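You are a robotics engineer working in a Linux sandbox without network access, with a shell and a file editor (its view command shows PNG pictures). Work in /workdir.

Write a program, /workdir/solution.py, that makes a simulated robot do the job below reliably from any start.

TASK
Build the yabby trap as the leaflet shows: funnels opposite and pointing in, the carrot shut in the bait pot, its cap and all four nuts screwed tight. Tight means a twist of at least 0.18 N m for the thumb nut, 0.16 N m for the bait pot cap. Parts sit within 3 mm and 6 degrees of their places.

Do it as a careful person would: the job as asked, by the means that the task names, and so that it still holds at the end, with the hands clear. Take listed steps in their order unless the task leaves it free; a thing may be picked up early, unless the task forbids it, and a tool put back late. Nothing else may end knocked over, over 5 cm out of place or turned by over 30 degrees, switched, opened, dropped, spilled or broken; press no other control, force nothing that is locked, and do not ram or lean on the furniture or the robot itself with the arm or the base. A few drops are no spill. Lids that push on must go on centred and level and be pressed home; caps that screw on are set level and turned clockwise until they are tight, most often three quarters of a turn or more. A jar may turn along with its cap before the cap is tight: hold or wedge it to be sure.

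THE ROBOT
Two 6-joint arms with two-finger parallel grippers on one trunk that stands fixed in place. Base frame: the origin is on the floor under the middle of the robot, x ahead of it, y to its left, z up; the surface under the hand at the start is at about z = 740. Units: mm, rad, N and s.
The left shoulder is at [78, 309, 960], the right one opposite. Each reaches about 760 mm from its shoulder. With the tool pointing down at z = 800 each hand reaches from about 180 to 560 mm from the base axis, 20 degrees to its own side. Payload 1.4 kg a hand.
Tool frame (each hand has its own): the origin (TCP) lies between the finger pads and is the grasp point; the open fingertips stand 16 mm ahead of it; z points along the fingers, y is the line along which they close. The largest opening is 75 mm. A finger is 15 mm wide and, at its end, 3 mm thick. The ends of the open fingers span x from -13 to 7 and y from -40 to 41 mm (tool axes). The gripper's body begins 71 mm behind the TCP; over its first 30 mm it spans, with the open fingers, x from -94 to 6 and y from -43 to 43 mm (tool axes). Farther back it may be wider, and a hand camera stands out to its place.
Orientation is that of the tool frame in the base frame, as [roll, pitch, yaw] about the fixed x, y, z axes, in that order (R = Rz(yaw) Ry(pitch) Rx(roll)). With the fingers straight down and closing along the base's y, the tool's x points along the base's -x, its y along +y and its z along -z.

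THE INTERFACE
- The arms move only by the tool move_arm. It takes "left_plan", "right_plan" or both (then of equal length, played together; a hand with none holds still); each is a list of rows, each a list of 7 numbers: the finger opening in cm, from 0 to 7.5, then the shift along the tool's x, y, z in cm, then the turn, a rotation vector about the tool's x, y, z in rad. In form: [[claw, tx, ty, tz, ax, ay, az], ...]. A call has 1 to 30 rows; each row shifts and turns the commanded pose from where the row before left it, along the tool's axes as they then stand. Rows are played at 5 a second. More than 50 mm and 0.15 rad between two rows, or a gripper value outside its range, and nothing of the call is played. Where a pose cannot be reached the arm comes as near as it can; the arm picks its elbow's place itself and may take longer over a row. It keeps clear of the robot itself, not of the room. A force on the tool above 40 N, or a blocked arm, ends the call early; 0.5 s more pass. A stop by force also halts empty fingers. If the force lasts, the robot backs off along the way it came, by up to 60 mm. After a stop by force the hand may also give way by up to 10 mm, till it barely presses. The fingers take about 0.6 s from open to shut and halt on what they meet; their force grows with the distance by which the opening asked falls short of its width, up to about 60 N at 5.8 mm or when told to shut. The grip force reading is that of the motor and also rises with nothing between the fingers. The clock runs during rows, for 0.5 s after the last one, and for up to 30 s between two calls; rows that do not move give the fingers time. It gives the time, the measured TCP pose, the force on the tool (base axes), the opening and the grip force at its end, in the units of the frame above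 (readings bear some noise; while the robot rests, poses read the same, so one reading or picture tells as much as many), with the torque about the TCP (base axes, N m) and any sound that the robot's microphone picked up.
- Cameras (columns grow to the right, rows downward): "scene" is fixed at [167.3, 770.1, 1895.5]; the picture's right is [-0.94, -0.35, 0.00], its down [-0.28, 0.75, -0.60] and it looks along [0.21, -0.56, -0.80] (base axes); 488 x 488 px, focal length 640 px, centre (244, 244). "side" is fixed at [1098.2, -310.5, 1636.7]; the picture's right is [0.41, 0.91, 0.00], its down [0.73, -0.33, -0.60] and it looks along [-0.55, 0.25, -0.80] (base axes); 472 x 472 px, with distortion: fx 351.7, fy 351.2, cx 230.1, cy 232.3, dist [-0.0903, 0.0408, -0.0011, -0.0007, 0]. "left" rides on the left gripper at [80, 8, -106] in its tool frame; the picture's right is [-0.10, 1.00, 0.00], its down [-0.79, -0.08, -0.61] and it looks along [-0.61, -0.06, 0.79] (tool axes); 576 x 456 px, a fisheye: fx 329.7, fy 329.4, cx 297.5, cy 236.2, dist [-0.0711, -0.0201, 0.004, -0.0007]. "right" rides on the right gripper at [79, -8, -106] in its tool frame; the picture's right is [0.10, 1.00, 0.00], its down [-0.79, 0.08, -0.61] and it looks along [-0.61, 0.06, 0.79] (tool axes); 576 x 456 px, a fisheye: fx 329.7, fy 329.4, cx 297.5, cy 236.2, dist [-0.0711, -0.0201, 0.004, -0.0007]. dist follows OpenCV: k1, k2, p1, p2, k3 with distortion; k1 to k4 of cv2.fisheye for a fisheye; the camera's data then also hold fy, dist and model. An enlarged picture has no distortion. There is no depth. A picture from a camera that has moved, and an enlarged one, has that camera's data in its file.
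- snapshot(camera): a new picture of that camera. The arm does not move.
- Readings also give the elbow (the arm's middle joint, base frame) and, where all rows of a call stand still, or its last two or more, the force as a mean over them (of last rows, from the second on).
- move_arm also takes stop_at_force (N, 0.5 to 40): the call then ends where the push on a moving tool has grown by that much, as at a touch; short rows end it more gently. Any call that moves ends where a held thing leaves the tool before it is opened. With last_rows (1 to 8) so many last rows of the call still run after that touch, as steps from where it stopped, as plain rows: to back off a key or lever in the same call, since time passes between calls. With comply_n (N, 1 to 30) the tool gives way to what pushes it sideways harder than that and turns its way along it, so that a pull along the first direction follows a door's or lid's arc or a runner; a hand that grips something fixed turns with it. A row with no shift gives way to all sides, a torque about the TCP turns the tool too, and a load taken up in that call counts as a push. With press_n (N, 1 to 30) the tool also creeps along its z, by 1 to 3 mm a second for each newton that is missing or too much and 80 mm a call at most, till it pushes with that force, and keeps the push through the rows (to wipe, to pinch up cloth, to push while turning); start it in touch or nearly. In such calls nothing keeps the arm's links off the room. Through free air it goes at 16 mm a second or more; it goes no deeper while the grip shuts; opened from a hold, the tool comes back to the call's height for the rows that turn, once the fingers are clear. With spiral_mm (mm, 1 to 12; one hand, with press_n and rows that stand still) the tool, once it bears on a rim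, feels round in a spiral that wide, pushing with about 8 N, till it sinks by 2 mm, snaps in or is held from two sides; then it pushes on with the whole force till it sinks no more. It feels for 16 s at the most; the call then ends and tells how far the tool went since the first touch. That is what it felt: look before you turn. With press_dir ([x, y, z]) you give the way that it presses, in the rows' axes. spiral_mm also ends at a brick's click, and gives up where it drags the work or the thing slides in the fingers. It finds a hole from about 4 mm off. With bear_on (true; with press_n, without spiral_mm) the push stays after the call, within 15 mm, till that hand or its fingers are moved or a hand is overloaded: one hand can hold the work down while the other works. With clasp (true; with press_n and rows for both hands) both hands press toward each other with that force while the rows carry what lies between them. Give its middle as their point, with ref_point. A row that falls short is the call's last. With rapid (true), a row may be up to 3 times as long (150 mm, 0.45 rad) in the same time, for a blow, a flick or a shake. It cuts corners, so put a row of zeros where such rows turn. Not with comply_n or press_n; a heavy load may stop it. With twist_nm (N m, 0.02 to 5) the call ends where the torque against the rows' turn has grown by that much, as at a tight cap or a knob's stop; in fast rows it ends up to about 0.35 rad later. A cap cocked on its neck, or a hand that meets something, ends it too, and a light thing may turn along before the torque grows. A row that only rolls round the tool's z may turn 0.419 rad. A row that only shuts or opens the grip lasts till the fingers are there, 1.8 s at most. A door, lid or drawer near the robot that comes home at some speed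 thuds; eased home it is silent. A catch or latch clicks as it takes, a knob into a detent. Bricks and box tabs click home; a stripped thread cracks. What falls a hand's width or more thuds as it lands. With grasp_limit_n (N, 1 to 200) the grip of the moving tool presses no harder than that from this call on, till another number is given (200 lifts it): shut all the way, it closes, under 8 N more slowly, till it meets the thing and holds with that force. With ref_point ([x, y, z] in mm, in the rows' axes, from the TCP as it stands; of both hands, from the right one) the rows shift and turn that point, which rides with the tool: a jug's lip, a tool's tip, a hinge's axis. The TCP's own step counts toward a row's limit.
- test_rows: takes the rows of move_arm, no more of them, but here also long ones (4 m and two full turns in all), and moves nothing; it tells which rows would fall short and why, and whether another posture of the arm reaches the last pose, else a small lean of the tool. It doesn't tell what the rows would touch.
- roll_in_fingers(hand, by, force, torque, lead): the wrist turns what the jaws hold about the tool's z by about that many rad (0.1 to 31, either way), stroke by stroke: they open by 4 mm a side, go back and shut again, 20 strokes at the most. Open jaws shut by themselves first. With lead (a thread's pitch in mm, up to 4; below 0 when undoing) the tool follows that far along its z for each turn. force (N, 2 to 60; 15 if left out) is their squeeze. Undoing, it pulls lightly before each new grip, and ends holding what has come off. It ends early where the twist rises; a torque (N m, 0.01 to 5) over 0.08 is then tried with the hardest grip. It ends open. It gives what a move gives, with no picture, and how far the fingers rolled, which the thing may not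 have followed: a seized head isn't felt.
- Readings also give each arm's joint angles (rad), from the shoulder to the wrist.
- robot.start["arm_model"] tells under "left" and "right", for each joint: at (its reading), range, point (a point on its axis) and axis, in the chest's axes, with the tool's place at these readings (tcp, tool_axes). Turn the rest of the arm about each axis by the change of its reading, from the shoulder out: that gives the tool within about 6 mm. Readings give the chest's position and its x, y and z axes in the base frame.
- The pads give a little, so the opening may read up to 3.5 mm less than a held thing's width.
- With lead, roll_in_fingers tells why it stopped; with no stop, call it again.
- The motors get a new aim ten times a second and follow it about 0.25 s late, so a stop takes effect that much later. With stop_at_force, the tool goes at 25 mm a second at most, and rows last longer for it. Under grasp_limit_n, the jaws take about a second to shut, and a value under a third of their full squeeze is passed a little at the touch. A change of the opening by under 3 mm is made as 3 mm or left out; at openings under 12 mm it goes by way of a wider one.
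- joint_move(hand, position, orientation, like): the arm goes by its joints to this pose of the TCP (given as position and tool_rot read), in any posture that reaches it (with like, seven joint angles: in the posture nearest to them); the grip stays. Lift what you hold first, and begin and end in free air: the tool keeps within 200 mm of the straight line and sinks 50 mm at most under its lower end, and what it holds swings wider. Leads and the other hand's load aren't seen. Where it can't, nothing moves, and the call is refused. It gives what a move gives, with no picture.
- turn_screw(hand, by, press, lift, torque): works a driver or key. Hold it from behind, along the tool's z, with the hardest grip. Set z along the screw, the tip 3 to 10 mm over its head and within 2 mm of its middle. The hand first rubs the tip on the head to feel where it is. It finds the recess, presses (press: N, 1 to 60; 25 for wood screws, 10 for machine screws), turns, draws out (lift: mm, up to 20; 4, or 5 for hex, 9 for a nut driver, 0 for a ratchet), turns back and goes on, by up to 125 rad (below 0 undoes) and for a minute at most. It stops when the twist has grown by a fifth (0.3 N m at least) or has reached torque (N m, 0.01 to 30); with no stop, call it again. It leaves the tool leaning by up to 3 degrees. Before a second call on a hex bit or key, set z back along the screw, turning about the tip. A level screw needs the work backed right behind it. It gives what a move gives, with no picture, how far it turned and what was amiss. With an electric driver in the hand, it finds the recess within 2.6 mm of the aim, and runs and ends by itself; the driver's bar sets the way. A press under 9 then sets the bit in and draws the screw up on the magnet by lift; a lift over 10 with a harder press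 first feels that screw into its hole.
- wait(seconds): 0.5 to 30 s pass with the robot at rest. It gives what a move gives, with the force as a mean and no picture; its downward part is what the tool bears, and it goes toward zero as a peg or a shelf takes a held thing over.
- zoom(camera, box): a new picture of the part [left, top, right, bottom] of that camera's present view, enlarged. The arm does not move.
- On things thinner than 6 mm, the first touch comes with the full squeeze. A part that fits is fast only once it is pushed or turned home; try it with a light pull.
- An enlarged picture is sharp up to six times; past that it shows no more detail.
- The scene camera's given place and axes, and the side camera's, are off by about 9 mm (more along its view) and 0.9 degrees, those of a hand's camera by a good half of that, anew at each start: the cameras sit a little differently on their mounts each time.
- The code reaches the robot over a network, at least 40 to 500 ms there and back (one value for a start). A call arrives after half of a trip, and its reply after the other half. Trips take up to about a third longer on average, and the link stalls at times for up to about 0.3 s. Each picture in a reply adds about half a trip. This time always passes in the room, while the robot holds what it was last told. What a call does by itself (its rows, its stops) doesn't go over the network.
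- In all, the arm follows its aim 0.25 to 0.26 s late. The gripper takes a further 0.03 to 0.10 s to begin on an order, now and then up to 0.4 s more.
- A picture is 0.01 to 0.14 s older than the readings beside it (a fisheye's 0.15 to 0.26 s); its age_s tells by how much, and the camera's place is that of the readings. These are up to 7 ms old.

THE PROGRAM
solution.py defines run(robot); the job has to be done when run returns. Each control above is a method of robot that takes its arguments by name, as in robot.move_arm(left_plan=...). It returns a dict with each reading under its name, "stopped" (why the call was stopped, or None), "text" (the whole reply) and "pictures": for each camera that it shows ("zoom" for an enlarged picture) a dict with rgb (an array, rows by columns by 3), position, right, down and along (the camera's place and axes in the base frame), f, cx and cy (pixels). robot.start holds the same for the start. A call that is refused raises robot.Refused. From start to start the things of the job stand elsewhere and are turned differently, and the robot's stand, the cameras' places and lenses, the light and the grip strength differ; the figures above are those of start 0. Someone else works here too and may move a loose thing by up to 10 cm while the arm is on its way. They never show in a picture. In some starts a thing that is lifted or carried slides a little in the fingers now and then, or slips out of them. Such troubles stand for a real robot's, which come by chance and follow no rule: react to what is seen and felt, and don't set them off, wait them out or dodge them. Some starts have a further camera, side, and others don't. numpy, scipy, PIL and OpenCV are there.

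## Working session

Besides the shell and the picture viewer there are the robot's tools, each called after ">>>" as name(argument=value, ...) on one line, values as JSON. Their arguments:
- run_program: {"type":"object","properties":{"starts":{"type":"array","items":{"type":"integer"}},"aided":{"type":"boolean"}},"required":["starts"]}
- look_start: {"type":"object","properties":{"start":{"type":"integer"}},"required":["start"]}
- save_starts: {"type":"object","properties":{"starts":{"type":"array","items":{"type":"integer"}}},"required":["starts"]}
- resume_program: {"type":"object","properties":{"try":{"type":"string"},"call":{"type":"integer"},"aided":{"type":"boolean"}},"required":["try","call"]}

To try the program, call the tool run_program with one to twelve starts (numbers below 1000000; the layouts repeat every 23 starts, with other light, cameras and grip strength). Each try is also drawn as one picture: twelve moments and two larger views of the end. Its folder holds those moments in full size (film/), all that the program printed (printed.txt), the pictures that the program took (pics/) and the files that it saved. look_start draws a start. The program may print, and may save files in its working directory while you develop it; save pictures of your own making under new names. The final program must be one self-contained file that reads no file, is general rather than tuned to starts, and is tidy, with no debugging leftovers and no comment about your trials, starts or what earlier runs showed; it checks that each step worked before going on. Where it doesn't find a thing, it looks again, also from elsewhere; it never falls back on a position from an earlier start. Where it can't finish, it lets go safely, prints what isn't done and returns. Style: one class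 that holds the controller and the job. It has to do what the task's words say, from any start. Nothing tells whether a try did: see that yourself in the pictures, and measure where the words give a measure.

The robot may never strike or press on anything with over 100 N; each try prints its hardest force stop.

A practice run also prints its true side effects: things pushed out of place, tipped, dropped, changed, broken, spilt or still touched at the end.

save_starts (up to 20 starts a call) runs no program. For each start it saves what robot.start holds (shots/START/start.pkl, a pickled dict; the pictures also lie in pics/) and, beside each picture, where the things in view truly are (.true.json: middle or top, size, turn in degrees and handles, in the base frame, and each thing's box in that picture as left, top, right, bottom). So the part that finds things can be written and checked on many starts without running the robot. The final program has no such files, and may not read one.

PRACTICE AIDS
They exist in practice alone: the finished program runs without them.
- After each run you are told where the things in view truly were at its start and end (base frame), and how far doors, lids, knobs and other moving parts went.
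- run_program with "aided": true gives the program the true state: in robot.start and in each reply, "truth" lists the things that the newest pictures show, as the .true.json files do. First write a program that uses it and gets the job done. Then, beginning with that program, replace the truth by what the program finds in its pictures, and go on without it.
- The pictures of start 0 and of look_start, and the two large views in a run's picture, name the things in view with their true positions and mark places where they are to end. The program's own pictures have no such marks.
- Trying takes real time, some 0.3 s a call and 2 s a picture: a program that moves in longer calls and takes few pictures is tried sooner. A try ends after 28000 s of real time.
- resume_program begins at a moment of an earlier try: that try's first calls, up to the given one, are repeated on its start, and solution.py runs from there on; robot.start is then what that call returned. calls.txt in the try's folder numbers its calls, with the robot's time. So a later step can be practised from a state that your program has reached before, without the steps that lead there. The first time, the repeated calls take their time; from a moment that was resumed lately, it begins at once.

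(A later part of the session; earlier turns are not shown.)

```bash
cd /workdir; cat src/c_core.py
```

```text
# ------------------------------------------------------------------ the job

class Setback(Exception):
    """A step did not work."""


class TrapBuilder:
    """The controller of the two arms, what it believes about the room, and the job."""

    def __init__(self, robot):
        self.robot = robot
        self.reply = robot.start
        self.random = np.random.default_rng(1)
        self.covariance = np.zeros((0, 0))
        self.bodies, self.arms, self.cameras, self.parts = [], {}, {}, []
        self.lenses = pictures = robot.start["pictures"]
        trunk = self.add("frame", None, shift(60, 0, 960), [0.02, 0.025, 1e-4, 2, 2, 2])
        for hand, side in SIDE.items():
            joints = self.read_joints(hand)
            arm = SimpleNamespace(joints=joints, aim=joints.copy(), in_step=False, claw=75.0, gap=75.0, load=None,
                                  way=np.zeros(6), sag=np.zeros(6), errors=JOINT_ERRORS.copy(),
                                  index=self.extend(JOINT_SPREADS.ravel()),
                                  mount=inverse(links(hand, joints)[6]) @ camera_pose(pictures[hand]))
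            arm.root = self.add("frame", trunk, shift(0, 300 * side), [0.006, 0.006, 1e-4, 2.5, 2.5, 2])
            arm.tool = self.add("fingers", hand, np.eye(4), [0.002] * 3 + [1.0, 1.0, 1.5])
            self.arms[hand] = arm
            self.cameras[hand] = self.add("camera", arm.tool, arm.mount, [0.007] * 3 + [3.2, 3.2, 5.6])
        for name in set(pictures) - set(SIDE):
            self.cameras[name] = self.add("camera", None, camera_pose(pictures[name]), [0.012] * 3 + [7, 7, 14])

    # -------------------------------------------------------------- what is believed

    def extend(self, sigmas):
        """Adds states to the filter and gives their indices."""
        size = len(self.covariance)
        self.covariance = np.pad(self.covariance, (0, len(sigmas)))
        self.covariance[size:, size:] = np.diag(np.square(sigmas))
        return slice(size, size + len(sigmas))

    def add(self, kind, parent, local, sigmas):
        """A new body; its parent is another body, a hand's name or, for the room, None."""
        body = SimpleNamespace(kind=kind, parent=parent, local=local, index=self.extend(sigmas),
                               shape=SHAPES.get(kind), hold=HOLDS.get(kind), done=False)
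        self.bodies.append(body)
        if kind not in ("camera", "fingers", "frame"):
            self.parts.append(body)
        return body

    def rebase(self, body, parent, local, sigmas, about=np.eye(4)):
        """Believes a body anew; the sigmas hold in the axes given as a pose in the body."""
        body.parent, body.local = parent, local
        self.covariance[body.index, :] = self.covariance[:, body.index] = 0
        self.loosen(body, sigmas, about)

    def loosen(self, body, sigmas, about=np.eye(4)):
        root = adjoint(about) * sigmas
        self.covariance[body.index, body.index] += root @ root.T

    def error_terms(self, hand, joints, way):
        """What each row of JOINT_ERRORS is multiplied by (last two axes)."""
        torque = own_weight(hand, links(hand, joints))
        return np.stack(np.broadcast_arrays(1.0, 1.0, torque, way, np.tanh(torque / 0.05)), -2)

    def joint_errors(self, hand, joints, way):
        """True minus read joint angles."""
        return (self.error_terms(hand, joints, way) * self.arms[hand].errors).sum(-2)

    def true_joints(self, hand):
        arm = self.arms[hand]
        return arm.joints + self.joint_errors(hand, arm.joints, arm.way)

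    def stand(self, hand):
        """Takes poses from an arm's own reckoning into the room."""
        return self.pose(self.arms[hand].root) @ shift(-60, -300 * SIDE[hand], -960)

    def pose(self, body):
        if body is None:
            return np.eye(4)
        if isinstance(body, str):
            return self.stand(body) @ links(body, self.true_joints(body))[6]
        return self.pose(body.parent) @ body.local

    def tool(self, hand):
        return self.pose(self.arms[hand].tool)

    def rates(self, body):
        """The twist of a body (room's axes) for a change of each state."""
        if body is None:
            return np.zeros((6, len(self.covariance)))
        if isinstance(body, str):
            arm = self.arms[body]
            rates = self.rates(arm.root)
            twists = adjoint(self.stand(body)) @ joint_twists(body, links(body, self.true_joints(body)))
            rates[:, arm.index] = np.hstack([twists * term for term in self.error_terms(body, arm.joints, arm.way)])
            return rates
        rates = self.rates(body.parent)
        rates[:, body.index] += adjoint(self.pose(body))
        return rates

    def relation(self, observer, body):
        """A body's pose from an observer, and its twist (own axes) for a change of each state."""
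        pose = self.pose(body)
        return inverse(self.pose(observer)) @ pose, adjoint(inverse(pose)) @ (self.rates(body) - self.rates(observer))

    def correct(self, change):
        for arm in self.arms.values():
            arm.errors = arm.errors + change[arm.index].reshape(-1, 6)
        for body in self.bodies:
            body.local = body.local @ motion(change[body.index])

    def learn(self, observer, body, seen, information):
        """An iterated Kalman update by a measured pose of a body from an observer."""
        floor = np.diag([0.0015 ** 2] * 3 + [0.12 ** 2] * 3)
        information = np.linalg.solve(np.eye(6) + information @ floor, information)
        total = np.zeros(len(self.covariance))
        for _ in range(3):
            pose, rates = self.relation(observer, body)
            shared = self.covariance @ rates.T
            gain = shared @ np.linalg.solve(np.eye(6) + information @ rates @ shared, information)
            change = gain @ (twist(inverse(pose) @ seen) + rates @ total) - total
            self.correct(change)
            total += change
        self.covariance -= gain @ shared.T
        self.covariance = (self.covariance + self.covariance.T) / 2

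    def solids(self, leave_out=()):
        """The solids of the robot's shelf and of all parts."""
        solids = list(SHELF)
        for part in self.parts:
            if not any(part is other for other in leave_out):
                pose = self.pose(part)
                solids += [(pose @ solid, half) for solid, half in part.shape.solids]
        return solids

    def balls(self, hand, joints, tool_balls):
        return carry_balls(self.stand(hand), arm_balls(hand, joints, tool_balls))

    # -------------------------------------------------------------- seeing

    def picture(self, camera, box=None):
        if box is None:
            picture = self.robot.snapshot(camera=camera)["pictures"][camera]
        else:
            picture = self.robot.zoom(camera=camera, box=[float(edge) for edge in box])["pictures"]["zoom"]
        if camera in SIDE:
            self.note_joints(camera, solve(camera, camera_pose(picture) @ inverse(self.arms[camera].mount))[0])
        return dict(picture, camera=camera)

    def close_up(self, camera, points, border=10.0):
        """A picture that is enlarged to points in the room, with a border in mm."""
        lens = self.lenses[camera]
        points = carry(inverse(self.pose(self.cameras[camera])), points)
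        size = np.array(lens["rgb"].shape[1::-1])
        pixels = project(lens, points).clip(0, size)
        scale = lens["f"] / length(points).min()
        side = max(np.ptp(pixels, axis=0).max() + 2 * border * scale, size[0] * scale / 5, size[0] / 6)
        if side > 0.8 * size.min():
            return self.picture(camera)
        corner = ((pixels.min(0) + pixels.max(0) - side) / 2).clip(0, size - side)
        return self.picture(camera, np.r_[corner, corner + side])

    def scenery(self, camera, body):
        """What may hide a body from a camera, in that camera's axes."""
        to_camera = inverse(self.pose(self.cameras[camera]))
        if body.kind == "fingers":
            return SimpleNamespace(solids=[], balls=np.zeros((0, 4)))
        balls = []
        for hand, arm in self.arms.items():
            in_tool = carry_balls(arm.tool.local, hand_balls(hand, arm.gap))
            if hand == camera:
                balls.append(carry_balls(self.pose(hand), in_tool[:-len(CAMERA)]) + [0, 0, 0, 0.5])
            else:
                balls.append(self.balls(hand, self.true_joints(hand), in_tool) + [0, 0, 0, 2])
        return SimpleNamespace(solids=[(to_camera @ pose, half) for pose, half in self.solids([body])],
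                               balls=carry_balls(to_camera, np.vstack(balls)))

    def measure(self, picture, body, least=0.45):
        """Fits a body to a picture and, where it matches, learns from that."""
        camera = self.cameras[picture["camera"]]
        expected, rates = self.relation(camera, body)
        spread = rates @ self.covariance @ rates.T + np.diag([1e-4 ** 2] * 3 + [0.02 ** 2] * 3)
        fit = fit_edges(picture, body.shape, expected, spread, self.scenery(picture["camera"], body))
        if fit is None or fit.match < least or fit.surprise > 6:
            return None
        self.learn(camera, body, fit.seen, fit.information)
        return fit

    def outline(self, body):
        return carry(self.pose(body), body.shape.edges[:, :2].reshape(-1, 3))

    # -------------------------------------------------------------- moving

    def read_joints(self, hand):
        roll, pitch, yaw = self.reply[hand + "_tool_rot"]
        read = shift(*self.reply[hand + "_position"]) @ spin(2, yaw) @ spin(1, pitch) @ spin(0, roll)
        return solve(hand, read)[0]

    def note_joints(self, hand, joints):
        """Takes a new reading; the farther the joints have turned, the less is known of their play."""
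        arm = self.arms[hand]
        travel = np.maximum(np.abs(joints - arm.joints) - 0.001, 0)
        arm.way = np.clip(arm.way + np.sign(joints - arm.joints) * travel / 0.002, -1, 1)
        kept = np.exp(-travel.sum() / 2 - np.minimum(travel, 0.01) * 20)
        play = np.arange(arm.index.start + 6, arm.index.start + 12)
        arm.errors[1] *= kept
        self.covariance[play, :] *= kept[:, None]
        self.covariance[:, play] *= kept
        self.covariance[play, play] += (1 - kept ** 2) * PLAY ** 2
        arm.joints = joints

    def call(self, control, **arguments):
        self.reply = getattr(self.robot, control)(**arguments)
        for hand, arm in self.arms.items():
            self.note_joints(hand, self.read_joints(hand))
            arm.gap = self.reply[hand + "_finger_gap"]
        return self.reply["stopped"]

    def play(self, hand, aims, **options):
        """Commands a series of joint angles, one a row; gives the reason if it was stopped."""
        arm = self.arms[hand]
        aims = np.clip(aims, LOWEST - [0, 0, 0.1, 0, 0, 0], HIGHEST)
        fine = [arm.aim]
        for aim in aims:
            step = twist(inverse(links(hand, fine[-1])[6]) @ links(hand, aim)[6])
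            count = int(max(length(step[:3]) / 0.13, length(step[3:]) / 44)) + 1
            fine += list(np.linspace(fine[-1], aim, count + 1)[1:])
        poses = links(hand, fine)[6]
        steps = [twist(step) for step in inverse(poses[:-1]) @ poses[1:]]
        rows = [[float(value) for value in (arm.claw / 10, *step[3:] / 10, *step[:3])] for step in steps]
        for first in range(0, len(rows), 30):
            stopped = self.call("move_arm", **{hand + "_plan": rows[first:first + 30]}, **options)
            arm.aim = fine[min(first + 30, len(rows))]
            if stopped:
                arm.aim, arm.in_step = arm.joints.copy(), False
                return stopped
        return None

    def get_in_step(self, hand):
        """In free air, gives the arm its aim as a whole pose, so that both sides agree on it again."""
        arm = self.arms[hand]
        if not arm.in_step:
            aim = links(hand, arm.aim)[6]
            angles = [math.atan2(aim[2, 1], aim[2, 2]), -math.asin(aim[2, 0]), heading(aim)]
            try:
                arm.in_step = not self.call("joint_move", hand=hand, position=aim[:3, 3].tolist(), orientation=angles)
            except self.robot.Refused:
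                arm.in_step = False

    def giving(self, hand, joints, force, point):
        """How far the joints give way when a point of the tool presses with a force."""
        frames = links(hand, joints)
        rates = point_rates(joint_twists(hand, frames), carry(frames[6], [point])[..., 0, :])
        return (np.asarray(force, float)[..., None] * rates).sum(-2) / STIFFNESS

    def holding(self, hand, joints):
        """How far the aim has to lie ahead of joints that stand still with their load."""
        arm = self.arms[hand]
        if arm.load is None:
            return arm.sag
        centre = carry(arm.load.local, [arm.load.shape.balls[:, :3].mean(0)])[0]
        return arm.sag + self.giving(hand, joints, (0, 0, arm.load.shape.weight), centre)

    def follow(self, hand, path, rest=1, free=True, push=0.0, **options):
        """Follows true joint angles, commanding ahead by the joints' friction, the load and a push."""
        arm, path = self.arms[hand], np.array(path)
        ways, way, turned = [], np.zeros(6), self.true_joints(hand)
        for joints in path:
            moving = np.abs(joints - turned) > 0.002
            way, turned = np.where(moving, np.sign(joints - turned), way), np.where(moving, joints, turned)
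            ways.append(way)
        ways = np.array(ways)
        path = path - self.joint_errors(hand, path, np.where(ways == 0, arm.way, ways))
        aims = path + ways * FRICTION_LAG + self.holding(hand, path) + push
        last_turn = np.array([np.r_[0, np.flatnonzero(column != column[-1])][-1] for column in ways.T])
        far = np.abs(path[-1] - np.vstack([arm.joints, path[1:]])[last_turn, range(6)]) > 0.02
        stopped = self.play(hand, np.vstack([aims] + [aims[-1]] * rest), **options)
        if not stopped:
            arm.way = np.where(far, way, arm.way)
            if free:
                arm.sag = arm.sag + 0.3 * far * np.clip(path[-1] - arm.joints, -0.03, 0.03)
        return stopped

    def reach(self, hand, tool):
        """True joint angles for tool pose(s), and their distance from the limits."""
        return solve(hand, inverse(self.stand(hand)) @ tool @ inverse(self.arms[hand].tool.local))

    def slide(self, hand, goal, step=12.0, **options):
        """Moves the tool on a straight line."""
        start = self.tool(hand)
        way = twist(inverse(start) @ goal)
        steps = int(max(length(way[3:]) / step, length(way[:3]) * 200 / step)) + 1
        return self.follow(hand, self.reach(hand, between(start, goal, steps))[0], **options)

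    def grip(self, hand, claw, rows=2, **options):
        self.arms[hand].claw = claw
        return self.play(hand, [self.arms[hand].aim] * rows, **options)

    def room_check(self, hand, leave_out=(), gap=None, loaded=True, alone=False):
        """A function that gives the room round the arm and its load for joint angles."""
        arm, other = self.arms[hand], OTHER[hand]
        gap = arm.gap if gap is None else gap
        load = np.zeros((0, 4))
        if arm.load is not None and loaded:
            load = carry_balls(arm.load.local, arm.load.shape.balls)
        fine = carry_balls(arm.tool.local, np.vstack([hand_balls(hand, gap), load]))
        rough = np.vstack([rough_hand_balls(hand, gap), load[::4]])
        solids = self.solids([*leave_out, arm.load])
        neighbour = self.balls(other, self.true_joints(other), rough_hand_balls(other, self.arms[other].gap))

        def room(joints):
            own = self.balls(hand, joints, fine)
            least = np.minimum(room_between(solids, own), (own[..., 2] - own[..., 3]).min(-1) - TABLE)
            return least if alone else np.minimum(least, room_to_balls(neighbour, self.balls(hand, joints, rough)))
        return room

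    def route(self, hand, goal):
        """Corners of a free way in joint space (a lazily checked road map), or None."""
        room, ends = self.room_check(hand), np.array([self.true_joints(hand), goal])
        at_ends = room(ends)

        def free(start, end, wanted):
            points = np.linspace(start, end, int(length((end - start) * LEVERS) / 16) + 3)
            needed = (at_ends - 1 + 0.12 * length((points[:, None] - ends) * LEVERS)).min(1)
            return (room(points) >= np.minimum(needed, wanted)).all()

        for wanted in (28, 20, 12):
            if free(*ends, wanted):
                return ends
            nodes = ends[0] + (ends[1] - ends[0]) * self.random.uniform(-0.1, 1.1, (80, 1))
            scatter = self.random.normal([0, -0.25, 0, 0, 0, 0], [0.2, 0.25, 0.3, 0.35, 0.25, 0.3], (80, 6))
            nodes = (nodes + scatter * self.random.uniform(0.3, 1.2, (80, 1))).clip(LOWEST + 0.1, HIGHEST - 0.05)
            nodes = np.vstack([ends, nodes[room(nodes) > wanted]])
            cost, checked = length((nodes[:, None] - nodes) * LEVERS) + 40, set()
            for _ in range(70):
                before, way = dijkstra(cost, indices=1, return_predecessors=True)[1], [0]
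                while way[-1] > 1 or len(way) == 1:
                    way.append(before[way[-1]])
                if way[-1] < 0:
                    break
                for edge in set(zip(way, way[1:])) - checked:
                    if not free(*nodes[list(edge)], wanted):
                        cost[edge] = cost[edge[::-1]] = 0
                        break
                    checked.add(edge)
                else:
                    return nodes[way]
        return None

    def travel(self, hand, goal):
        """Moves the tool to a pose by a free way; tells whether it got there."""
        self.get_in_step(hand)
        joints, margin = self.reach(hand, goal)
        corners = self.route(hand, joints) if margin > 0 else None
        if corners is None:
            return False
        path = []
        for start, end in zip(corners, corners[1:]):
            tools = links(hand, np.linspace(start, end, 8))[6]
            way = np.sum([length(twist(step).reshape(2, 3)) for step in inverse(tools[:-1]) @ tools[1:]], 0)
            parts = np.linspace(0, 1, int(max(way[0] / 0.1, way[1] / 30)) + 4)[1:]
            path += list(start + (end - start) * (parts - 0.11 * np.sin(2 * PI * parts))[:, None])
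        return not self.follow(hand, path)

    def viewpoints(self, hand, target, distances, slopes=(0.5, 0.75, 1.0, 1.25), bearings=np.arange(-2.4, 2.5, 0.3)):
        """Tool poses from which a hand's camera has a point in the clear part of its picture."""
        distance, slope, bearing = (grid.ravel() for grid in np.meshgrid(distances, slopes, bearings))
        sight = spin(2, bearing) @ spin(1, slope)
        eye = shift(*(target - sight[:, :3, 0] * distance[:, None]).T)
        tools = eye @ spin(2, bearing) @ spin(1, slope - PI / 2 + 0.33) @ DOWN @ shift(*-self.arms[hand].mount[:3, 3])
        joints, margin = self.reach(hand, tools)
        good = margin > 0.1
        if good.any():
            good[good] = self.room_check(hand)(joints[good]) > 20
        return tools[good], joints[good]
```

```bash
cd /workdir; cat src/d_handle.py; cat tools/dev.py; cat solution.py; cat tools/build.sh; cat tools/vf.py; cat tools/mock0.py
```

```text
    # -------------------------------------------------------------- handling parts

    def rest(self, hand):
        return self.travel(hand, shift(255, 390 * SIDE[hand], 1010) @ spin(1, -0.15) @ DOWN)

    def make_way(self, hand, tools):
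        """Sends the other arm to rest if it stands near the hand's coming poses."""
        other = OTHER[hand]
        coming = self.balls(hand, self.reach(hand, np.array(tools))[0], rough_hand_balls(hand, 75))
        if room_to_balls(self.balls(other, self.true_joints(other), rough_hand_balls(other, 75)), coming).min() < 50:
            self.rest(other)

    def go(self, hand, goal, *then):
        """Travels to a pose, with the other arm out of the way."""
        self.make_way(hand, [goal, *then])
        if not (self.travel(hand, goal) or self.rest(OTHER[hand]) and self.travel(hand, goal)):
            raise Setback(f"the {hand} arm found no way")

    def ease(self, hand, tools):
        """How comfortable the worst of a series of tool poses (first axis) is; negative if out of reach."""
        return np.minimum(self.reach(hand, tools)[1].min(0), 0.45)

    def stages(self, part, tool):
        """The tool's poses for taking a part or setting it down: near it, on it and lifted."""
        return np.array([tool @ shift(z=-BACK_OFF), tool, shift(z=part.hold.lift) @ tool])

    def choose_grasp(self, part, goals, rise, hands=SIDE, grasps=None):
        """The best hand, grasp and goal pose for taking a part to one of some goals, or None."""
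        grasps, costs = grasps or part.hold.grasps
        taking = self.pose(part) @ grasps
        placing = np.array(goals)[:, None] @ grasps
        options = []
        for hand in hands:
            at_part = self.ease(hand, self.stages(part, taking))
            at_goal = self.ease(hand, np.array([placing, shift(z=rise) @ placing]))
            cost = costs + 0.05 / (at_part + 0.03) + 0.1 / (at_goal + 0.03)
            cost += 0.1 * np.abs(self.reach(hand, placing)[0][..., 5]) + 0.1 * np.abs(self.reach(hand, taking)[0][..., 5])
            good = (at_part > 0.03) & (at_goal > 0.06)
            options += [(cost[goal, grasp], hand, goal, grasp) for goal, grasp in np.argwhere(good)]
        rooms = {hand: self.room_check(hand, [part], part.hold.opening, alone=True) for hand in hands}
        known, best = {}, (np.inf, None)
        for cost, hand, goal, grasp in sorted(options)[:400]:
            if cost > best[0]:
                break
            if (hand, grasp) not in known:
                tools = np.vstack([self.stages(part, taking[grasp]), [taking[grasp] @ shift(z=-BACK_OFF / 2)]])
                known[hand, grasp] = rooms[hand](self.reach(hand, tools)[0]).min()
            if known[hand, grasp] > 1:
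                tools = np.array([placing[goal, grasp], shift(z=rise) @ placing[goal, grasp]])
                room = min(known[hand, grasp], rooms[hand](self.reach(hand, tools)[0]).min())
                if room > 1 and cost + 2 / room < best[0]:
                    best = cost + 2 / room, SimpleNamespace(hand=hand, grasp=grasps[grasp], goal=goals[goal])
        return best[1]

    def settle(self, hand, goal, within=1.2, tries=2):
        """Slides to a pose until the pads stand there."""
        for _ in range(tries):
            self.slide(hand, goal)
            if length(carry(self.tool(hand), PAD) - carry(goal, PAD))[0] < within:
                break

    def see(self, hand, part):
        """Measures a part in a close picture of it."""
        return self.measure(self.close_up(hand, self.outline(part)), part)

    def pick(self, part, hand, grasp):
        arm, hold = self.arms[hand], part.hold
        arm.claw = hold.opening
        self.go(hand, *self.stages(part, self.pose(part) @ grasp))
        for _ in range(3):
            if not self.see(hand, part):
                raise Setback(f"the {part.kind} is not where it was")
            off = twist(inverse(self.tool(hand)) @ self.pose(part) @ grasp)
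            if length(off[3:] / [3, 2, 3]) < 1:
                break
            self.settle(hand, self.pose(part) @ grasp, 2)
        self.grip(hand, 0.0, grasp_limit_n=hold.squeeze)
        if abs(arm.gap - hold.width) > 4:
            raise Setback(f"the fingers missed the {part.kind}")
        off = twist(inverse(self.tool(hand)) @ self.pose(part) @ grasp) * [0, 1, 0, 1, 0, 1]
        local = motion(off) @ inverse(grasp)
        self.rebase(part, arm.tool, local, [0.012, 0.025, 0.012, 1.2, 0.5, 1.2], inverse(local) @ shift(*PAD[0]))
        arm.load = part
        self.slide(hand, shift(z=hold.lift) @ self.tool(hand))

    def let_go(self, hand, parent, local, sigmas):
        arm = self.arms[hand]
        self.slide(hand, self.tool(hand), free=False, rest=0)
        part, arm.load = arm.load, None
        self.grip(hand, part.hold.opening, grasp_limit_n=200)
        self.rebase(part, parent, local, sigmas)
        self.slide(hand, self.tool(hand) @ shift(z=-BACK_OFF), step=18, rest=0)

    def holding_at(self, hand, pose):
        """The tool's pose that puts its load at a pose."""
        return pose @ inverse(self.arms[hand].load.local)

    def misses(self, part, goal):
        """How far the leading points of a part are from their places at a goal."""
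        return carry(self.pose(part), part.hold.leading) - carry(goal, part.hold.leading)

    def light_push(self, hand, point):
        """The force that lets a point of the tool sink clearly when nothing bears it."""
        turning = self.giving(hand, self.arms[hand].joints, (0, 0, 1), point)
        return np.clip(11 / (turning ** 2 @ STIFFNESS), 2, 5)

    def wiggle(self, hand, goal, radius, swing=0.0, harder=0.0):
        """Circles the load about a pose while pressing it straight down; gives its misses."""
        part, time = self.arms[hand].load, np.linspace(0, 1, 29)[1:] if radius else np.ones(1)
        size = np.minimum(1, np.minimum(4 * time, 3 * (1 - time)))
        across, along = size * np.cos(6 * PI * time), size * np.sin(6 * PI * time)
        sunk = min(self.misses(part, goal)[:, 2].mean(), 0)
        poses = shift(radius * across, radius * along, sunk) @ goal @ spin(2, swing * size * np.sin(10 * PI * time))
        path, point = self.reach(hand, self.holding_at(hand, poses))[0], part.local[:3, 3]
        forces = (self.light_push(hand, point) + harder) * np.c_[-along / 4, across / 4, -np.ones(len(time))]
        self.follow(hand, path, free=False, push=self.giving(hand, path, forces, point))
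        return self.misses(part, goal)

    def aim_at(self, hand, goal):
        """Measures the load and what is built so far in the hand's own pictures."""
        part = self.arms[hand].load
        around = carry(goal, part.hold.leading)[:, None] + np.array(list(itertools.product((-20, 20), repeat=3)))
        seen = False
        self.loosen(part, [0.01, 0.03, 0.01, 1.0, 0.1, 2.0], inverse(part.local) @ shift(*PAD[0]))
        for picture in (self.picture(hand), self.close_up(hand, around.reshape(-1, 3))):
            self.measure(picture, self.base)
            seen = self.measure(picture, part) or seen
        return seen

    def insert(self, hand, seat, contact):
        """Feels the load into its seat on the base; it first touches at the height of contact."""
        part = self.arms[hand].load

        def at(height):
            return self.pose(self.base) @ shift(z=height - seat[2, 3]) @ seat

        self.go(hand, self.holding_at(hand, at(contact + 25)))
        for _ in range(4):
            self.settle(hand, self.holding_at(hand, at(contact + 11)), 3)
            self.aim_at(hand, at(contact))
            self.slide(hand, self.holding_at(hand, at(contact - 2)), step=4, free=False)
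            for radius in (0, 2, 3.5, 5):
                miss = self.wiggle(hand, at(contact), radius, part.hold.swing * radius)
                print('  wiggle', radius, miss.ravel())
                if miss[:, 2].max() < -4.5:
                    break
            if miss[:, 2].max() < -4.5 and length(miss[:, :2]).max() < 6:
                break
            self.slide(hand, shift(z=12 - miss[:, 2].min()) @ self.tool(hand), step=8, rest=0, free=False)
        else:
            raise Setback(f"the {part.kind} did not go in")
        self.slide(hand, self.holding_at(hand, at(seat[2, 3])), step=8, free=False)
        for radius in (0, 1.5, 3):
            miss = self.wiggle(hand, at(seat[2, 3]), radius, 0.02 * radius, 2.0)
            print('  seat', radius, miss.ravel())
            if miss[:, 2].max() < 2.5:
                break
"""development wrapper: logging, overlays, truth"""
import sys,os,pickle,time,copy
import trap
from trap import *
np.set_printoptions(precision=2,suppress=True,linewidth=200)
KIND={'yabby trap base':'base','corner post':'post','mesh wall':'mesh wall','funnel wall':'funnel wall','carrot chunk':'carrot','top rim':'rim','thumb nut':'nut','bait pot cap':'cap'}
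def overlay(picture,fit,s=1):
    im=np.ascontiguousarray(picture['rgb']).copy()
    if s!=1: im=cv2.resize(im,None,fx=s,fy=s,interpolation=cv2.INTER_CUBIC)
    if fit is not None:
        for u,a in zip(fit.pixels,fit.agrees):
            cv2.circle(im,(int((u[0]+.5)*s*8-4),int((u[1]+.5)*s*8-4)),10,(0,255,0) if a>.4 else (255,0,255),-1,cv2.LINE_AA,3)
    return im
_fit=trap.fit_edges
LAST={}
def logged_fit(picture,model,expected,spread,scenery):
    t=time.time(); fit=_fit(picture,model,expected,spread,scenery); LAST.update(fit=fit,expected=expected,spread=spread,scenery=scenery,t=time.time()-t); return fit
trap.fit_edges=logged_fit
class Dev(TrapBuilder):
    nfit=0; ncall=0; quiet=False; dump=True
    def __init__(s,robot):
        s.moves=[]; super().__init__(robot)
    def call(s,control,**k):
        s.ncall+=1; r=super().call(control,**k)
        if r: print('  STOPPED',control,r)
        return r
    def picture(s,camera,box=None):
        s.ncall+=1; p=super().picture(camera,box); p['n']=s.ncall; return p
    def play(s,hand,aims,**o):
        a=s.arms[hand]; q0=a.joints.copy(); c0=a.aim.copy(); r=super().play(hand,aims,**o)
        s.moves.append(dict(n=s.ncall,hand=hand,q0=q0,c0=c0,aims=np.array(aims),c=a.aim.copy(),q=a.joints.copy(),load=a.load.kind if a.load else None,F=s.reply[hand+'_force'],T=s.reply[hand+'_ft_torque'],t=s.reply['time']))
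        return r
    def measure(s,picture,body,least=0.45,**k):
        r=super().measure(picture,body,least,**k); fit=LAST['fit']; s.nfit+=1
        txt='none' if fit is None else 'match %.2f n %d surprise %.1f move %s'%(fit.match,fit.points,fit.surprise,twist(inverse(LAST['expected'])@fit.pose)*[57.3,57.3,57.3,1,1,1])
        if not s.quiet: print('  fit %d pic %s %s %s %s %s (%.2fs)'%(s.nfit,picture.get('n'),picture['camera'],body.kind,'OK' if r else 'REJECTED',txt,LAST['t']))
        if s.dump:
            os.makedirs('fits',exist_ok=True)
            pic={k:v for k,v in picture.items() if k not in('features','rgb')}; pic['jpg']=cv2.imencode('.png',np.ascontiguousarray(picture['rgb']))[1] if s.dump==2 else cv2.imencode('.jpg',np.ascontiguousarray(picture['rgb']),[1,95,cv2.IMWRITE_JPEG_SAMPLING_FACTOR,cv2.IMWRITE_JPEG_SAMPLING_FACTOR_444])[1]
            h=picture['camera']
            pickle.dump(dict(pic=pic,kind=body.kind,camera=s.pose(s.cameras[h]),world=s.pose(body),ok=bool(r),q=s.arms[h].joints if h in SIDE else None,way=s.arms[h].way if h in SIDE else None,mount=s.cameras[h].local,**LAST),open('fits/%d.pkl'%s.nfit,'wb'))
        return r
    def follow(s,hand,path,*a,**k):
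        r=super().follow(hand,path,*a,**k); e=s.true_joints(hand)-np.array(path)[-1]
        if s.quiet is None: print('  follow #%d'%s.ncall,hand,len(path),'miss',e*1000,'way',s.arms[hand].way,'tip',(links(hand,s.true_joints(hand))[6]-links(hand,np.array(path)[-1])[6])[:3,3])
        return r
    def truth(s,part):
        """true minus believed centre"""
        r=s.robot.snapshot(camera='side'); s.ncall+=1; c=carry(s.pose(part),[(part.shape.edges[:,:2].reshape(-1,3).min(0)+part.shape.edges[:,:2].reshape(-1,3).max(0))/2])[0]
        t=min((t for t in r['truth'] if KIND.get(t['name'])==part.kind),key=lambda t:length(c-t['centre']),default=None)
        if t: print('  TRUTH %s %s yaw %d tilt %d z %s -belief %s (yaw %.1f tilt %.1f)'%(part.kind,[int(v) for v in t['centre']],t['yaw'],t['tilt'],[int(v) for v in t['foot_top_z']],np.round(t['centre']-c,1),np.degrees(heading(s.pose(part))),np.degrees(np.arccos(s.pose(part)[2,2]))))
    def from_truth(s,truth,sig=6):
        for t in truth:
            k=KIND.get(t['name'])
            if k is None: continue
            c=t['centre']; yaw=np.radians(t['yaw'])
            if 'wall' in k:
                M=shift(c[0],c[1],748)@spin(2,yaw)@shift(0,-9 if k[0]=='f' else 0); s.add(k,None,M,[.03,.004,.02,sig,sig,1])
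            else: s.add(k,None,on_table(c[0],c[1],yaw),[1e-4,1e-4,.05 if k in('base','post','rim') else 1e-4,sig,sig,.05])
    def views(s,h,part,n,dist,target=None,box=None,**k):
        c=s.outline(part).mean(0) if target is None else target
        tools,q=s.viewpoints(h,c,dist,**k); used=[]
        for i in range(n):
            if not len(q): return
            d=np.min([length(tools[:,:3,2]-u[:3,2])+length(tools[:,:3,0]-u[:3,0])*.5 for u in used],0) if used else -length(q-s.true_joints(h))
            j=int(np.argmax(d)); used.append(tools[j])
            if not s.travel(h,tools[j]): print('no way'); continue
            s.measure(s.close_up(h,s.outline(part) if box is None else box),part,0.3)
    def refind(s,part):
        r=s.robot.snapshot(camera='scene'); r2=s.robot.snapshot(camera='side'); s.ncall+=2; c=s.pose(part)[:3,3]
        t=min((t for t in r['truth']+r2['truth'] if KIND.get(t['name'])==part.kind),key=lambda t:length(c-t['centre']))
        s.rebase(part,None,on_table(*t['centre'][:2],np.radians(t['yaw'])),[1e-4,1e-4,.05 if part.kind in('base','post','rim') else 1e-4,3,3,.05])
    def dpick(s,part,goals,rise,**k):
        for i in range(2):
            ch=s.choose_grasp(part,goals,rise,**k); h=ch.hand
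            print('PICK',part.kind,h,'from',s.pose(part)[:2,3],'to',ch.goal[:3,3],'tilt %.0f'%np.degrees(np.arccos(-ch.grasp[2,2])),'at',ch.grasp[:3,3])
            try: s.pick(part,h,ch.grasp); return ch
            except Setback as e:
                print(e); s.grip(h,part.hold.opening); s.slide(h,s.tool(h)@shift(z=-60)); s.refind(part)
    def of(s,kind): return [p for p in s.parts if p.kind==kind]
    def show(s,h,tag=''):
        a=s.arms[h]; r=s.reply
        print(tag,'#%d'%s.ncall,h[0],'t %.0f'%r['time'],'tcp',np.round(s.tool(h)[:3,3],1),'lag',np.round((a.aim-a.joints)*1000).astype(int),'F',r[h+'_force'],'T',r[h+'_ft_torque'],'gap',r[h+'_finger_gap'],r[h+'_grip_force'],*[l for l in r['text'].split('\n') if not l.startswith(('left','right','chest','time'))])
    def state(s):
        for h,a in s.arms.items(): print(h,'root',twist(shift(-60,-300*SIDE[h],-960)@s.pose(a.root))*[1e3,1e3,1e3,1,1,1],'off',a.errors[0]*1000,'flex',a.errors[2]*1000,'back',a.errors[3]*1000,'sag',a.sag*1000,'tool',twist(a.tool.local)*[1e3,1e3,1e3,1,1,1],'mount',twist(inverse(a.mount)@s.cameras[h].local)*[1e3,1e3,1e3,1,1,1])
    def save(s,name='state'):
        d={k:v for k,v in s.__dict__.items() if k not in('robot',)}; d['reply']={k:v for k,v in s.reply.items() if k!='pictures'}
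        pickle.dump(d,open(name+'.pkl','wb')); print('SAVED',name,'at call',s.ncall)
    @classmethod
    def load(cls,robot,path):
        s=cls.__new__(cls); s.__dict__.update(pickle.load(open(path,'rb'))); s.robot=robot
        if not hasattr(s,'lenses'): s.lenses=pickle.load(open('/workdir/shots/19/start.pkl','rb'))['pictures']
        for b in s.bodies: b.shape=SHAPES.get(b.kind); b.hold=HOLDS.get(b.kind)
        s.base=s.of('base')[0]
        return s
def load_fit(run,n):
    d=pickle.load(open(f'{run}/fits/{n}.pkl','rb')); d['pic']['rgb']=cv2.imdecode(d['pic']['jpg'],1); return d
import sys; sys.path.insert(0,'/workdir/tools')
from dev import *
def run(robot):
    np.set_printoptions(precision=1)
    s=Dev.load(robot,'/workdir/runs/011_start19/s0.pkl'); base=s.base
    posts=sorted(s.of('post'),key=lambda p:s.pose(p)[0,3])
    corners=sorted(CORNERS,key=lambda c:(s.pose(base)@c)[1,3])
    for n,(part,corner) in enumerate(zip(posts,corners)):
        ch=s.dpick(part,s.pose(base)@corner@shift(z=SOCKET_FLOOR)@QUARTERS,142,hands=['left']); h=ch.hand
        seat=inverse(s.pose(base))@ch.goal; seat=min((corner@shift(z=SOCKET_FLOOR)@QUARTERS),key=lambda m:abs(m-seat)[:3,:3].sum())
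        s.insert(h,seat,ROD_TOP); s.show(h); s.truth(part)
        s.let_go(h,base,seat,[.004,.004,.03,.4,.4,2]); s.see(h,part); s.truth(part)
    s.truth(base)
    s.save('posts')
    w=s.of('mesh wall')[0]
    s.views('left',w,4,(200,260),slopes=(.3,.6,.9,1.3))
    s.views('left',base,3,(150,),target=carry(s.pose(base)@corners[3],[[0,0,16]])[0],box=carry(s.pose(base)@corners[3],[[-40,-40,0],[40,40,40],[40,-40,0],[-40,40,40]]),slopes=(.6,.9,1.2))
#!/bin/bash
cd /workdir/src; cat [a-z]_*.py > /workdir/tools/trap.tmp && mv /workdir/tools/trap.tmp /workdir/tools/trap.py
from dev import *
from mosaic import mosaic
run=sys.argv[1]; ims=[]
for n in sys.argv[4:]:
    d=load_fit(run,n); im=overlay(d['pic'],d['fit'],1); cv2.putText(im,n+' '+d['kind']+(' %.2f'%d['fit'].match if d['fit'] else ''),(20,20),0,.6,(0,0,255),2); ims.append(im)
mosaic(ims,'/workdir/v/z.png',int(sys.argv[2]),int(sys.argv[3]))
"""tiny kinematic stand-in to catch python errors"""
import sys,pickle,json; sys.path.insert(0,'/workdir/tools')
from dev import *
class Mock:
    class Refused(Exception): pass
    def __init__(s,n):
        s.start=pickle.load(open(f'/workdir/shots/{n}/start.pkl','rb'))
        T=[]
        for c in ('scene','side','left','right'):
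            try:
                for t in json.load(open(f'/workdir/shots/{n}/pics/000_{c}.true.json'))['things']:
                    if not any(u['name']==t['name'] and u['centre']==t['centre'] for u in T): T.append(t)
            except FileNotFoundError: pass
        s.start['truth']=T; s.r=dict(s.start); s.P={}
        for h in SIDE:
            r,p,y=s.r[h+'_tool_rot']; s.P[h]=shift(*s.r[h+'_position'])@spin(2,y)@spin(1,p)@spin(0,r)
        s.mount={h:inverse(s.P[h])@camera_pose(s.start['pictures'][h]) for h in SIDE}; s.width=None
    def rep(s):
        for h in SIDE:
            a=s.P[h]; s.r[h+'_position']=a[:3,3].tolist(); s.r[h+'_tool_rot']=[math.atan2(a[2,1],a[2,2]),-math.asin(a[2,0]),heading(a)]
        s.r['stopped']=None; s.r['text']=''; return dict(s.r)
    def move_arm(s,left_plan=None,right_plan=None,**k):
        for h,pl in (('left',left_plan),('right',right_plan)):
            for r in pl or []:
                s.P[h]=s.P[h]@motion(np.r_[r[4:],np.array(r[1:4])*10]); s.r[h+'_finger_gap']=r[0]*10; s.r['time']+=.2
        s.r['time']+=.5; return s.rep()
    def joint_move(s,hand,position,orientation,**k):
        s.P[hand]=shift(*position)@spin(2,orientation[2])@spin(1,orientation[1])@spin(0,orientation[0]); return s.rep()
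    def roll_in_fingers(s,**k): return s.rep()
    def wait(s,**k): return s.rep()
    def snapshot(s,camera):
        p=dict(s.start['pictures'].get(camera,s.start['pictures']['scene']))
        if camera in SIDE:
            C=s.P[camera]@s.mount[camera]; p.update(position=C[:3,3],right=C[:3,0],down=C[:3,1],along=C[:3,2])
        return dict(pictures={camera:p},truth=s.start['truth'])
    def zoom(s,camera,box): return dict(pictures=dict(zoom=s.snapshot(camera)['pictures'][camera]))
def patch():
    Dev.dump=False; Dev.quiet=True
    def measure(s,picture,body,least=0.45,**k):
        pose=s.relation(s.cameras[picture['camera']],body)[0]
        return SimpleNamespace(pose=pose,match=1,surprise=0,points=100)
    Dev.measure=measure; Dev.save=lambda s,n='':None
    og=Dev.grip
    def grip(s,h,claw,*a,**k):
        r=og(s,h,claw,*a,**k)
        if claw==0:
            c=carry(s.tool(h),PAD)[0]; p=min((p for p in s.parts if p.hold),key=lambda p:length(carry(s.pose(p),p.shape.balls[:,:3])-c).min()); s.arms[h].gap=s.robot.r[h+'_finger_gap']=p.hold.width
        return r
    Dev.grip=grip
if __name__=='__main__':
    patch(); import runpy
    runpy.run_path('/workdir/solution.py')['run'](Mock(int(sys.argv[1])))
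```

```bash
cd /workdir; python3 tools/vf.py runs/022_start19 4 480 38 39 40 41 42 43 44; cat v/layouts.txt | head -80; cat tools/pr.sh; cat tools/mosaic.py
```

```text
--- 0
   yabby trap base [(588, -44, -91)]
   corner post [(363, 331, -104), (613, 405, -123), (481, 392, -119), (535, 365, -114)]
   mesh wall [(550, 136, 4), (546, 190, 4)]
   funnel wall [(541, 253, 4), (537, 307, 4)]
   carrot chunk [(399, -448, 129)]
   top rim [(716, -431, -1)]
   thumb nut [(566, -226, -148), (497, -278, -42), (361, 4, -156), (508, -442, -153)]
   bait pot cap [(364, -307, -96)]
--- 1
   yabby trap base [(571, 102, -82)]
   corner post [(348, 592, -88), (309, 486, -111), (482, 614, -59), (510, 537, -80)]
   mesh wall [(502, 292, 3), (500, 346, 3)]
   funnel wall [(496, 409, 3), (494, 463, 3)]
   carrot chunk [(639, -403, -81)]
   top rim [(585, -207, -81)]
   thumb nut [(310, -175, -104), (558, -501, 53), (329, -18, 48), (318, 119, 136)]
   bait pot cap [(382, -145, -89)]
--- 2
   yabby trap base [(610, 52, -97)]
   corner post [(351, 443, -120), (391, 382, -98), (443, 519, -52), (661, 483, -82)]
   mesh wall [(556, 237, 4), (552, 291, 4)]
   funnel wall [(548, 354, 4), (544, 407, 4)]
   carrot chunk [(493, -367, 157)]
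   top rim [(740, -278, -17)]
   thumb nut [(504, -247, 36), (368, -115, 107), (248, -197, 43), (517, -525, 108)]
   bait pot cap [(365, -267, -46)]
--- 3
   yabby trap base [(423, 211, -93)]
   corner post [(316, 569, -85), (360, 636, -127), (549, 694, -83), (365, 535, -79)]
   mesh wall [(509, 383, -1), (510, 437, -1)]
   funnel wall [(511, 501, -1), (512, 555, -1)]
   carrot chunk [(453, -284, 124)]
   top rim [(725, -97, -15)]
   thumb nut [(320, -119, 15), (652, 108, -66), (314, -5, -105), (506, -56, -143)]
   bait pot cap [(650, -304, 5)]
--- 4
   yabby trap base [(606, -49, -89)]
   corner post [(521, 467, -111), (418, 389, -115), (670, 317, -111), (479, 369, -51)]
   mesh wall [(494, 129, -1), (495, 183, -1)]
   funnel wall [(497, 246, -1), (498, 300, -1)]
   carrot chunk [(533, -380, 58)]
   top rim [(771, -362, -178)]
   thumb nut [(478, -237, -108), (343, -131, -6), (427, -232, 114), (457, -523, 138)]
   bait pot cap [(394, -373, 146)]
--- 5
   yabby trap base [(602, 49, -96)]
   corner post [(605, 546, -99), (452, 489, -122), (675, 458, -99), (665, 374, -88)]
   mesh wall [(485, 238, 1), (484, 292, 1)]
   funnel wall [(482, 355, 1), (481, 409, 1)]
   carrot chunk [(407, -459, -143)]
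   top rim [(632, -261, -99)]
   thumb nut [(354, -55, -68), (275, -283, 133), (328, -266, -25), (420, -136, 14)]
   bait pot cap [(550, -496, 33)]
--- 6
   yabby trap base [(583, 15, -91)]
   corner post [(438, 491, -123), (422, 372, -116), (485, 441, -64), (414, 280, -55)]
   mesh wall [(565, 194, 0), (565, 248, 0)]
   funnel wall [(566, 311, 0), (566, 365, 0)]
   carrot chunk [(538, -314, 155)]
   top rim [(719, -310, -97)]
   thumb nut [(334, -155, -2), (417, -84, 126), (323, -413, 98), (378, -310, 19)]
   bait pot cap [(392, -546, -72)]
--- 7
   yabby trap base [(573, 49, -97)]
   corner post [(593, 548, -85), (398, 469, -81), (463, 466, -130), (528, 506, -104)]
   mesh wall [(519, 238, -4), (523, 292, -4)]
   funnel wall [(527, 355, -4), (531, 409, -4)]
   carrot chunk [(584, -427, 130)]
   top rim [(663, -255, -89)]
   thumb nut [(420, -177, 24), (379, 56, -157), (272, -194, 66), (384, -335, 134)]
   bait pot cap [(468, -329, 106)]
--- 8
   yabby trap base [(570, 112, -91)]
   corner post [(354, 558, -113), (416, 526, -131), (663, 607, -75), (573, 527, -58)]
   mesh wall [(552, 291, -3), (555, 345, -3)]
   funnel wall [(558, 408, -3), (561, 462, -3)]
   carrot chunk [(435, -298, 106)]
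   top rim [(677, -171, -96)]
   thumb nut [(405, -93, -32), (487, -459, 125), (351, -255, 115), (384, -346, -76)]
#!/bin/bash
# print the newest run's printed.txt
d=$(ls -d /workdir/runs/* | tail -1); echo $d; grep -v "${2:-^$}" $d/printed.txt | cut -c1-${1:-190}
import sys,glob
from PIL import Image,ImageDraw
def mosaic(fs,out,cols=3,size=576):
    rows=(len(fs)+cols-1)//cols
    W=Image.new('RGB',(cols*size,rows*size))
    for k,f in enumerate(fs):
        im=(Image.open(f) if isinstance(f,str) else Image.fromarray(f)).convert('RGB'); s=size/max(im.size)
        im=im.resize((int(im.size[0]*s),int(im.size[1]*s)),Image.LANCZOS)
        ImageDraw.Draw(im).text((3,3),f.split('/')[-1] if isinstance(f,str) else str(k),fill=(255,0,255))
        W.paste(im,((k%cols)*size,(k//cols)*size))
    W.save(out)
if __name__=='__main__':
    mosaic(sys.argv[3:],'/workdir/v/z.png',int(sys.argv[1]),int(sys.argv[2]))Traceback (most recent call last):
  File "/workdir/tools/vf.py", line 5, in <module>
    d=load_fit(run,n); im=overlay(d['pic'],d['fit'],1); cv2.putText(im,n+' '+d['kind']+(' %.2f'%d['fit'].match if d['fit'] else ''),(20,20),0,.6,(0,0,255),2); ims.append(im)
  File "/workdir/tools/dev.py", line 97, in load_fit
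    d=pickle.load(open(f'{run}/fits/{n}.pkl','rb')); d['pic']['rgb']=cv2.imdecode(d['pic']['jpg'],1); return d
                  ~~~~^^^^^^^^^^^^^^^^^^^^^^^^^^^^
FileNotFoundError: [Errno 2] No such file or directory: 'runs/022_start19/fits/42.pkl'
```

View /workdir/v/z.png

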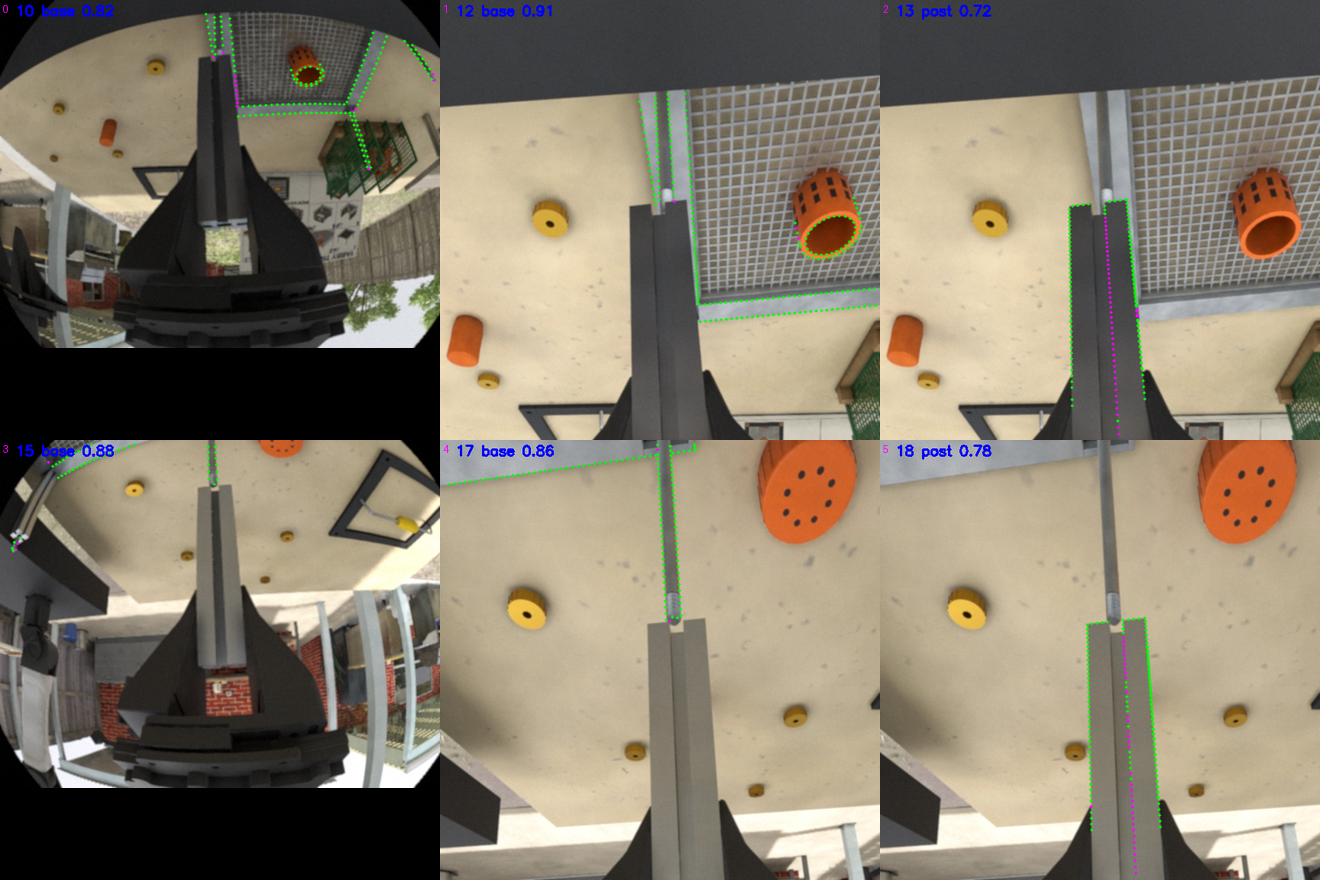

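View /workdir/start0/pics/000_scene.png

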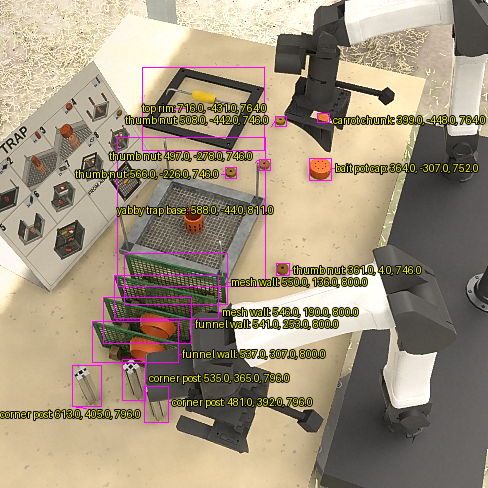

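```bash
cd /workdir; ls runs/022_start19/fits | sort -n | tail -3; tail -12 runs/022_start19/printed.txt | cut -c1-200; tail -15 runs/022_start19/calls.txt | cut -c1-150; python3 tools/vf.py runs/022_start19 2 700 38 39 40 41
```

```text
39.pkl
40.pkl
41.pkl
  seat 1.5 [14.5 -2.2  4.9]
  seat 3 [11.1 -0.2 -0.9]
 #109 l t 233 tcp [411.6 123.5 835. ] lag [ -4  22  10  78 -12   3] F [0.4, -0.2, 1.5] T [0.08, -0.2, -0.05] gap 21.3 54.0
  TRUTH post [419, 124, 806] yaw -87 tilt 0 z [750, 862] -belief [1.7 0.3 0.9] (yaw -87.4 tilt 1.7)
  fit 37 pic 114 left post OK match 0.52 n 168 surprise 4.8 move [-0.3  0.2 -0.   0.1  3.2  3.6] (0.22s)
  TRUTH post [419, 124, 806] yaw -88 tilt 0 z [750, 862] -belief [ 9.3 -0.2 -2.6] (yaw -87.9 tilt 0.5)
  TRUTH base [307, 12, 811] yaw 180 tilt 0 z [740, 882] -belief [6.3 3.9 0. ] (yaw -177.8 tilt 0.0)
SAVED posts at call 116
  fit 38 pic 118 left mesh wall OK match 0.79 n 143 surprise 2.5 move [-2.3  0.2 -0.3  0.4 -2.8 -2. ] (0.06s)
  fit 39 pic 120 left mesh wall OK match 0.94 n 65 surprise 2.7 move [-0.1  0.1 -0.2 -1.3 -2.5 -0.6] (0.05s)
  fit 40 pic 123 left mesh wall OK match 0.77 n 177 surprise 2.4 move [0.1 0.  0.2 0.1 2.4 0.3] (0.05s)
  fit 41 pic 125 left mesh wall OK match 0.95 n 89 surprise 2.1 move [-0.1  0.1 -0.1 -0.8 -1.  -1. ] (0.05s)
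111 234.0 s move_arm
112 235.2 s move_arm
113 236.8 s move_arm
114 237.0 s zoom
115 237.5 s snapshot
116 237.7 s snapshot
117 241.1 s move_arm
118 241.3 s zoom
119 247.0 s move_arm
120 247.1 s zoom
121 254.0 s move_arm
122 255.9 s move_arm
123 256.1 s zoom
124 262.1 s move_arm
125 262.3 s zoom
```

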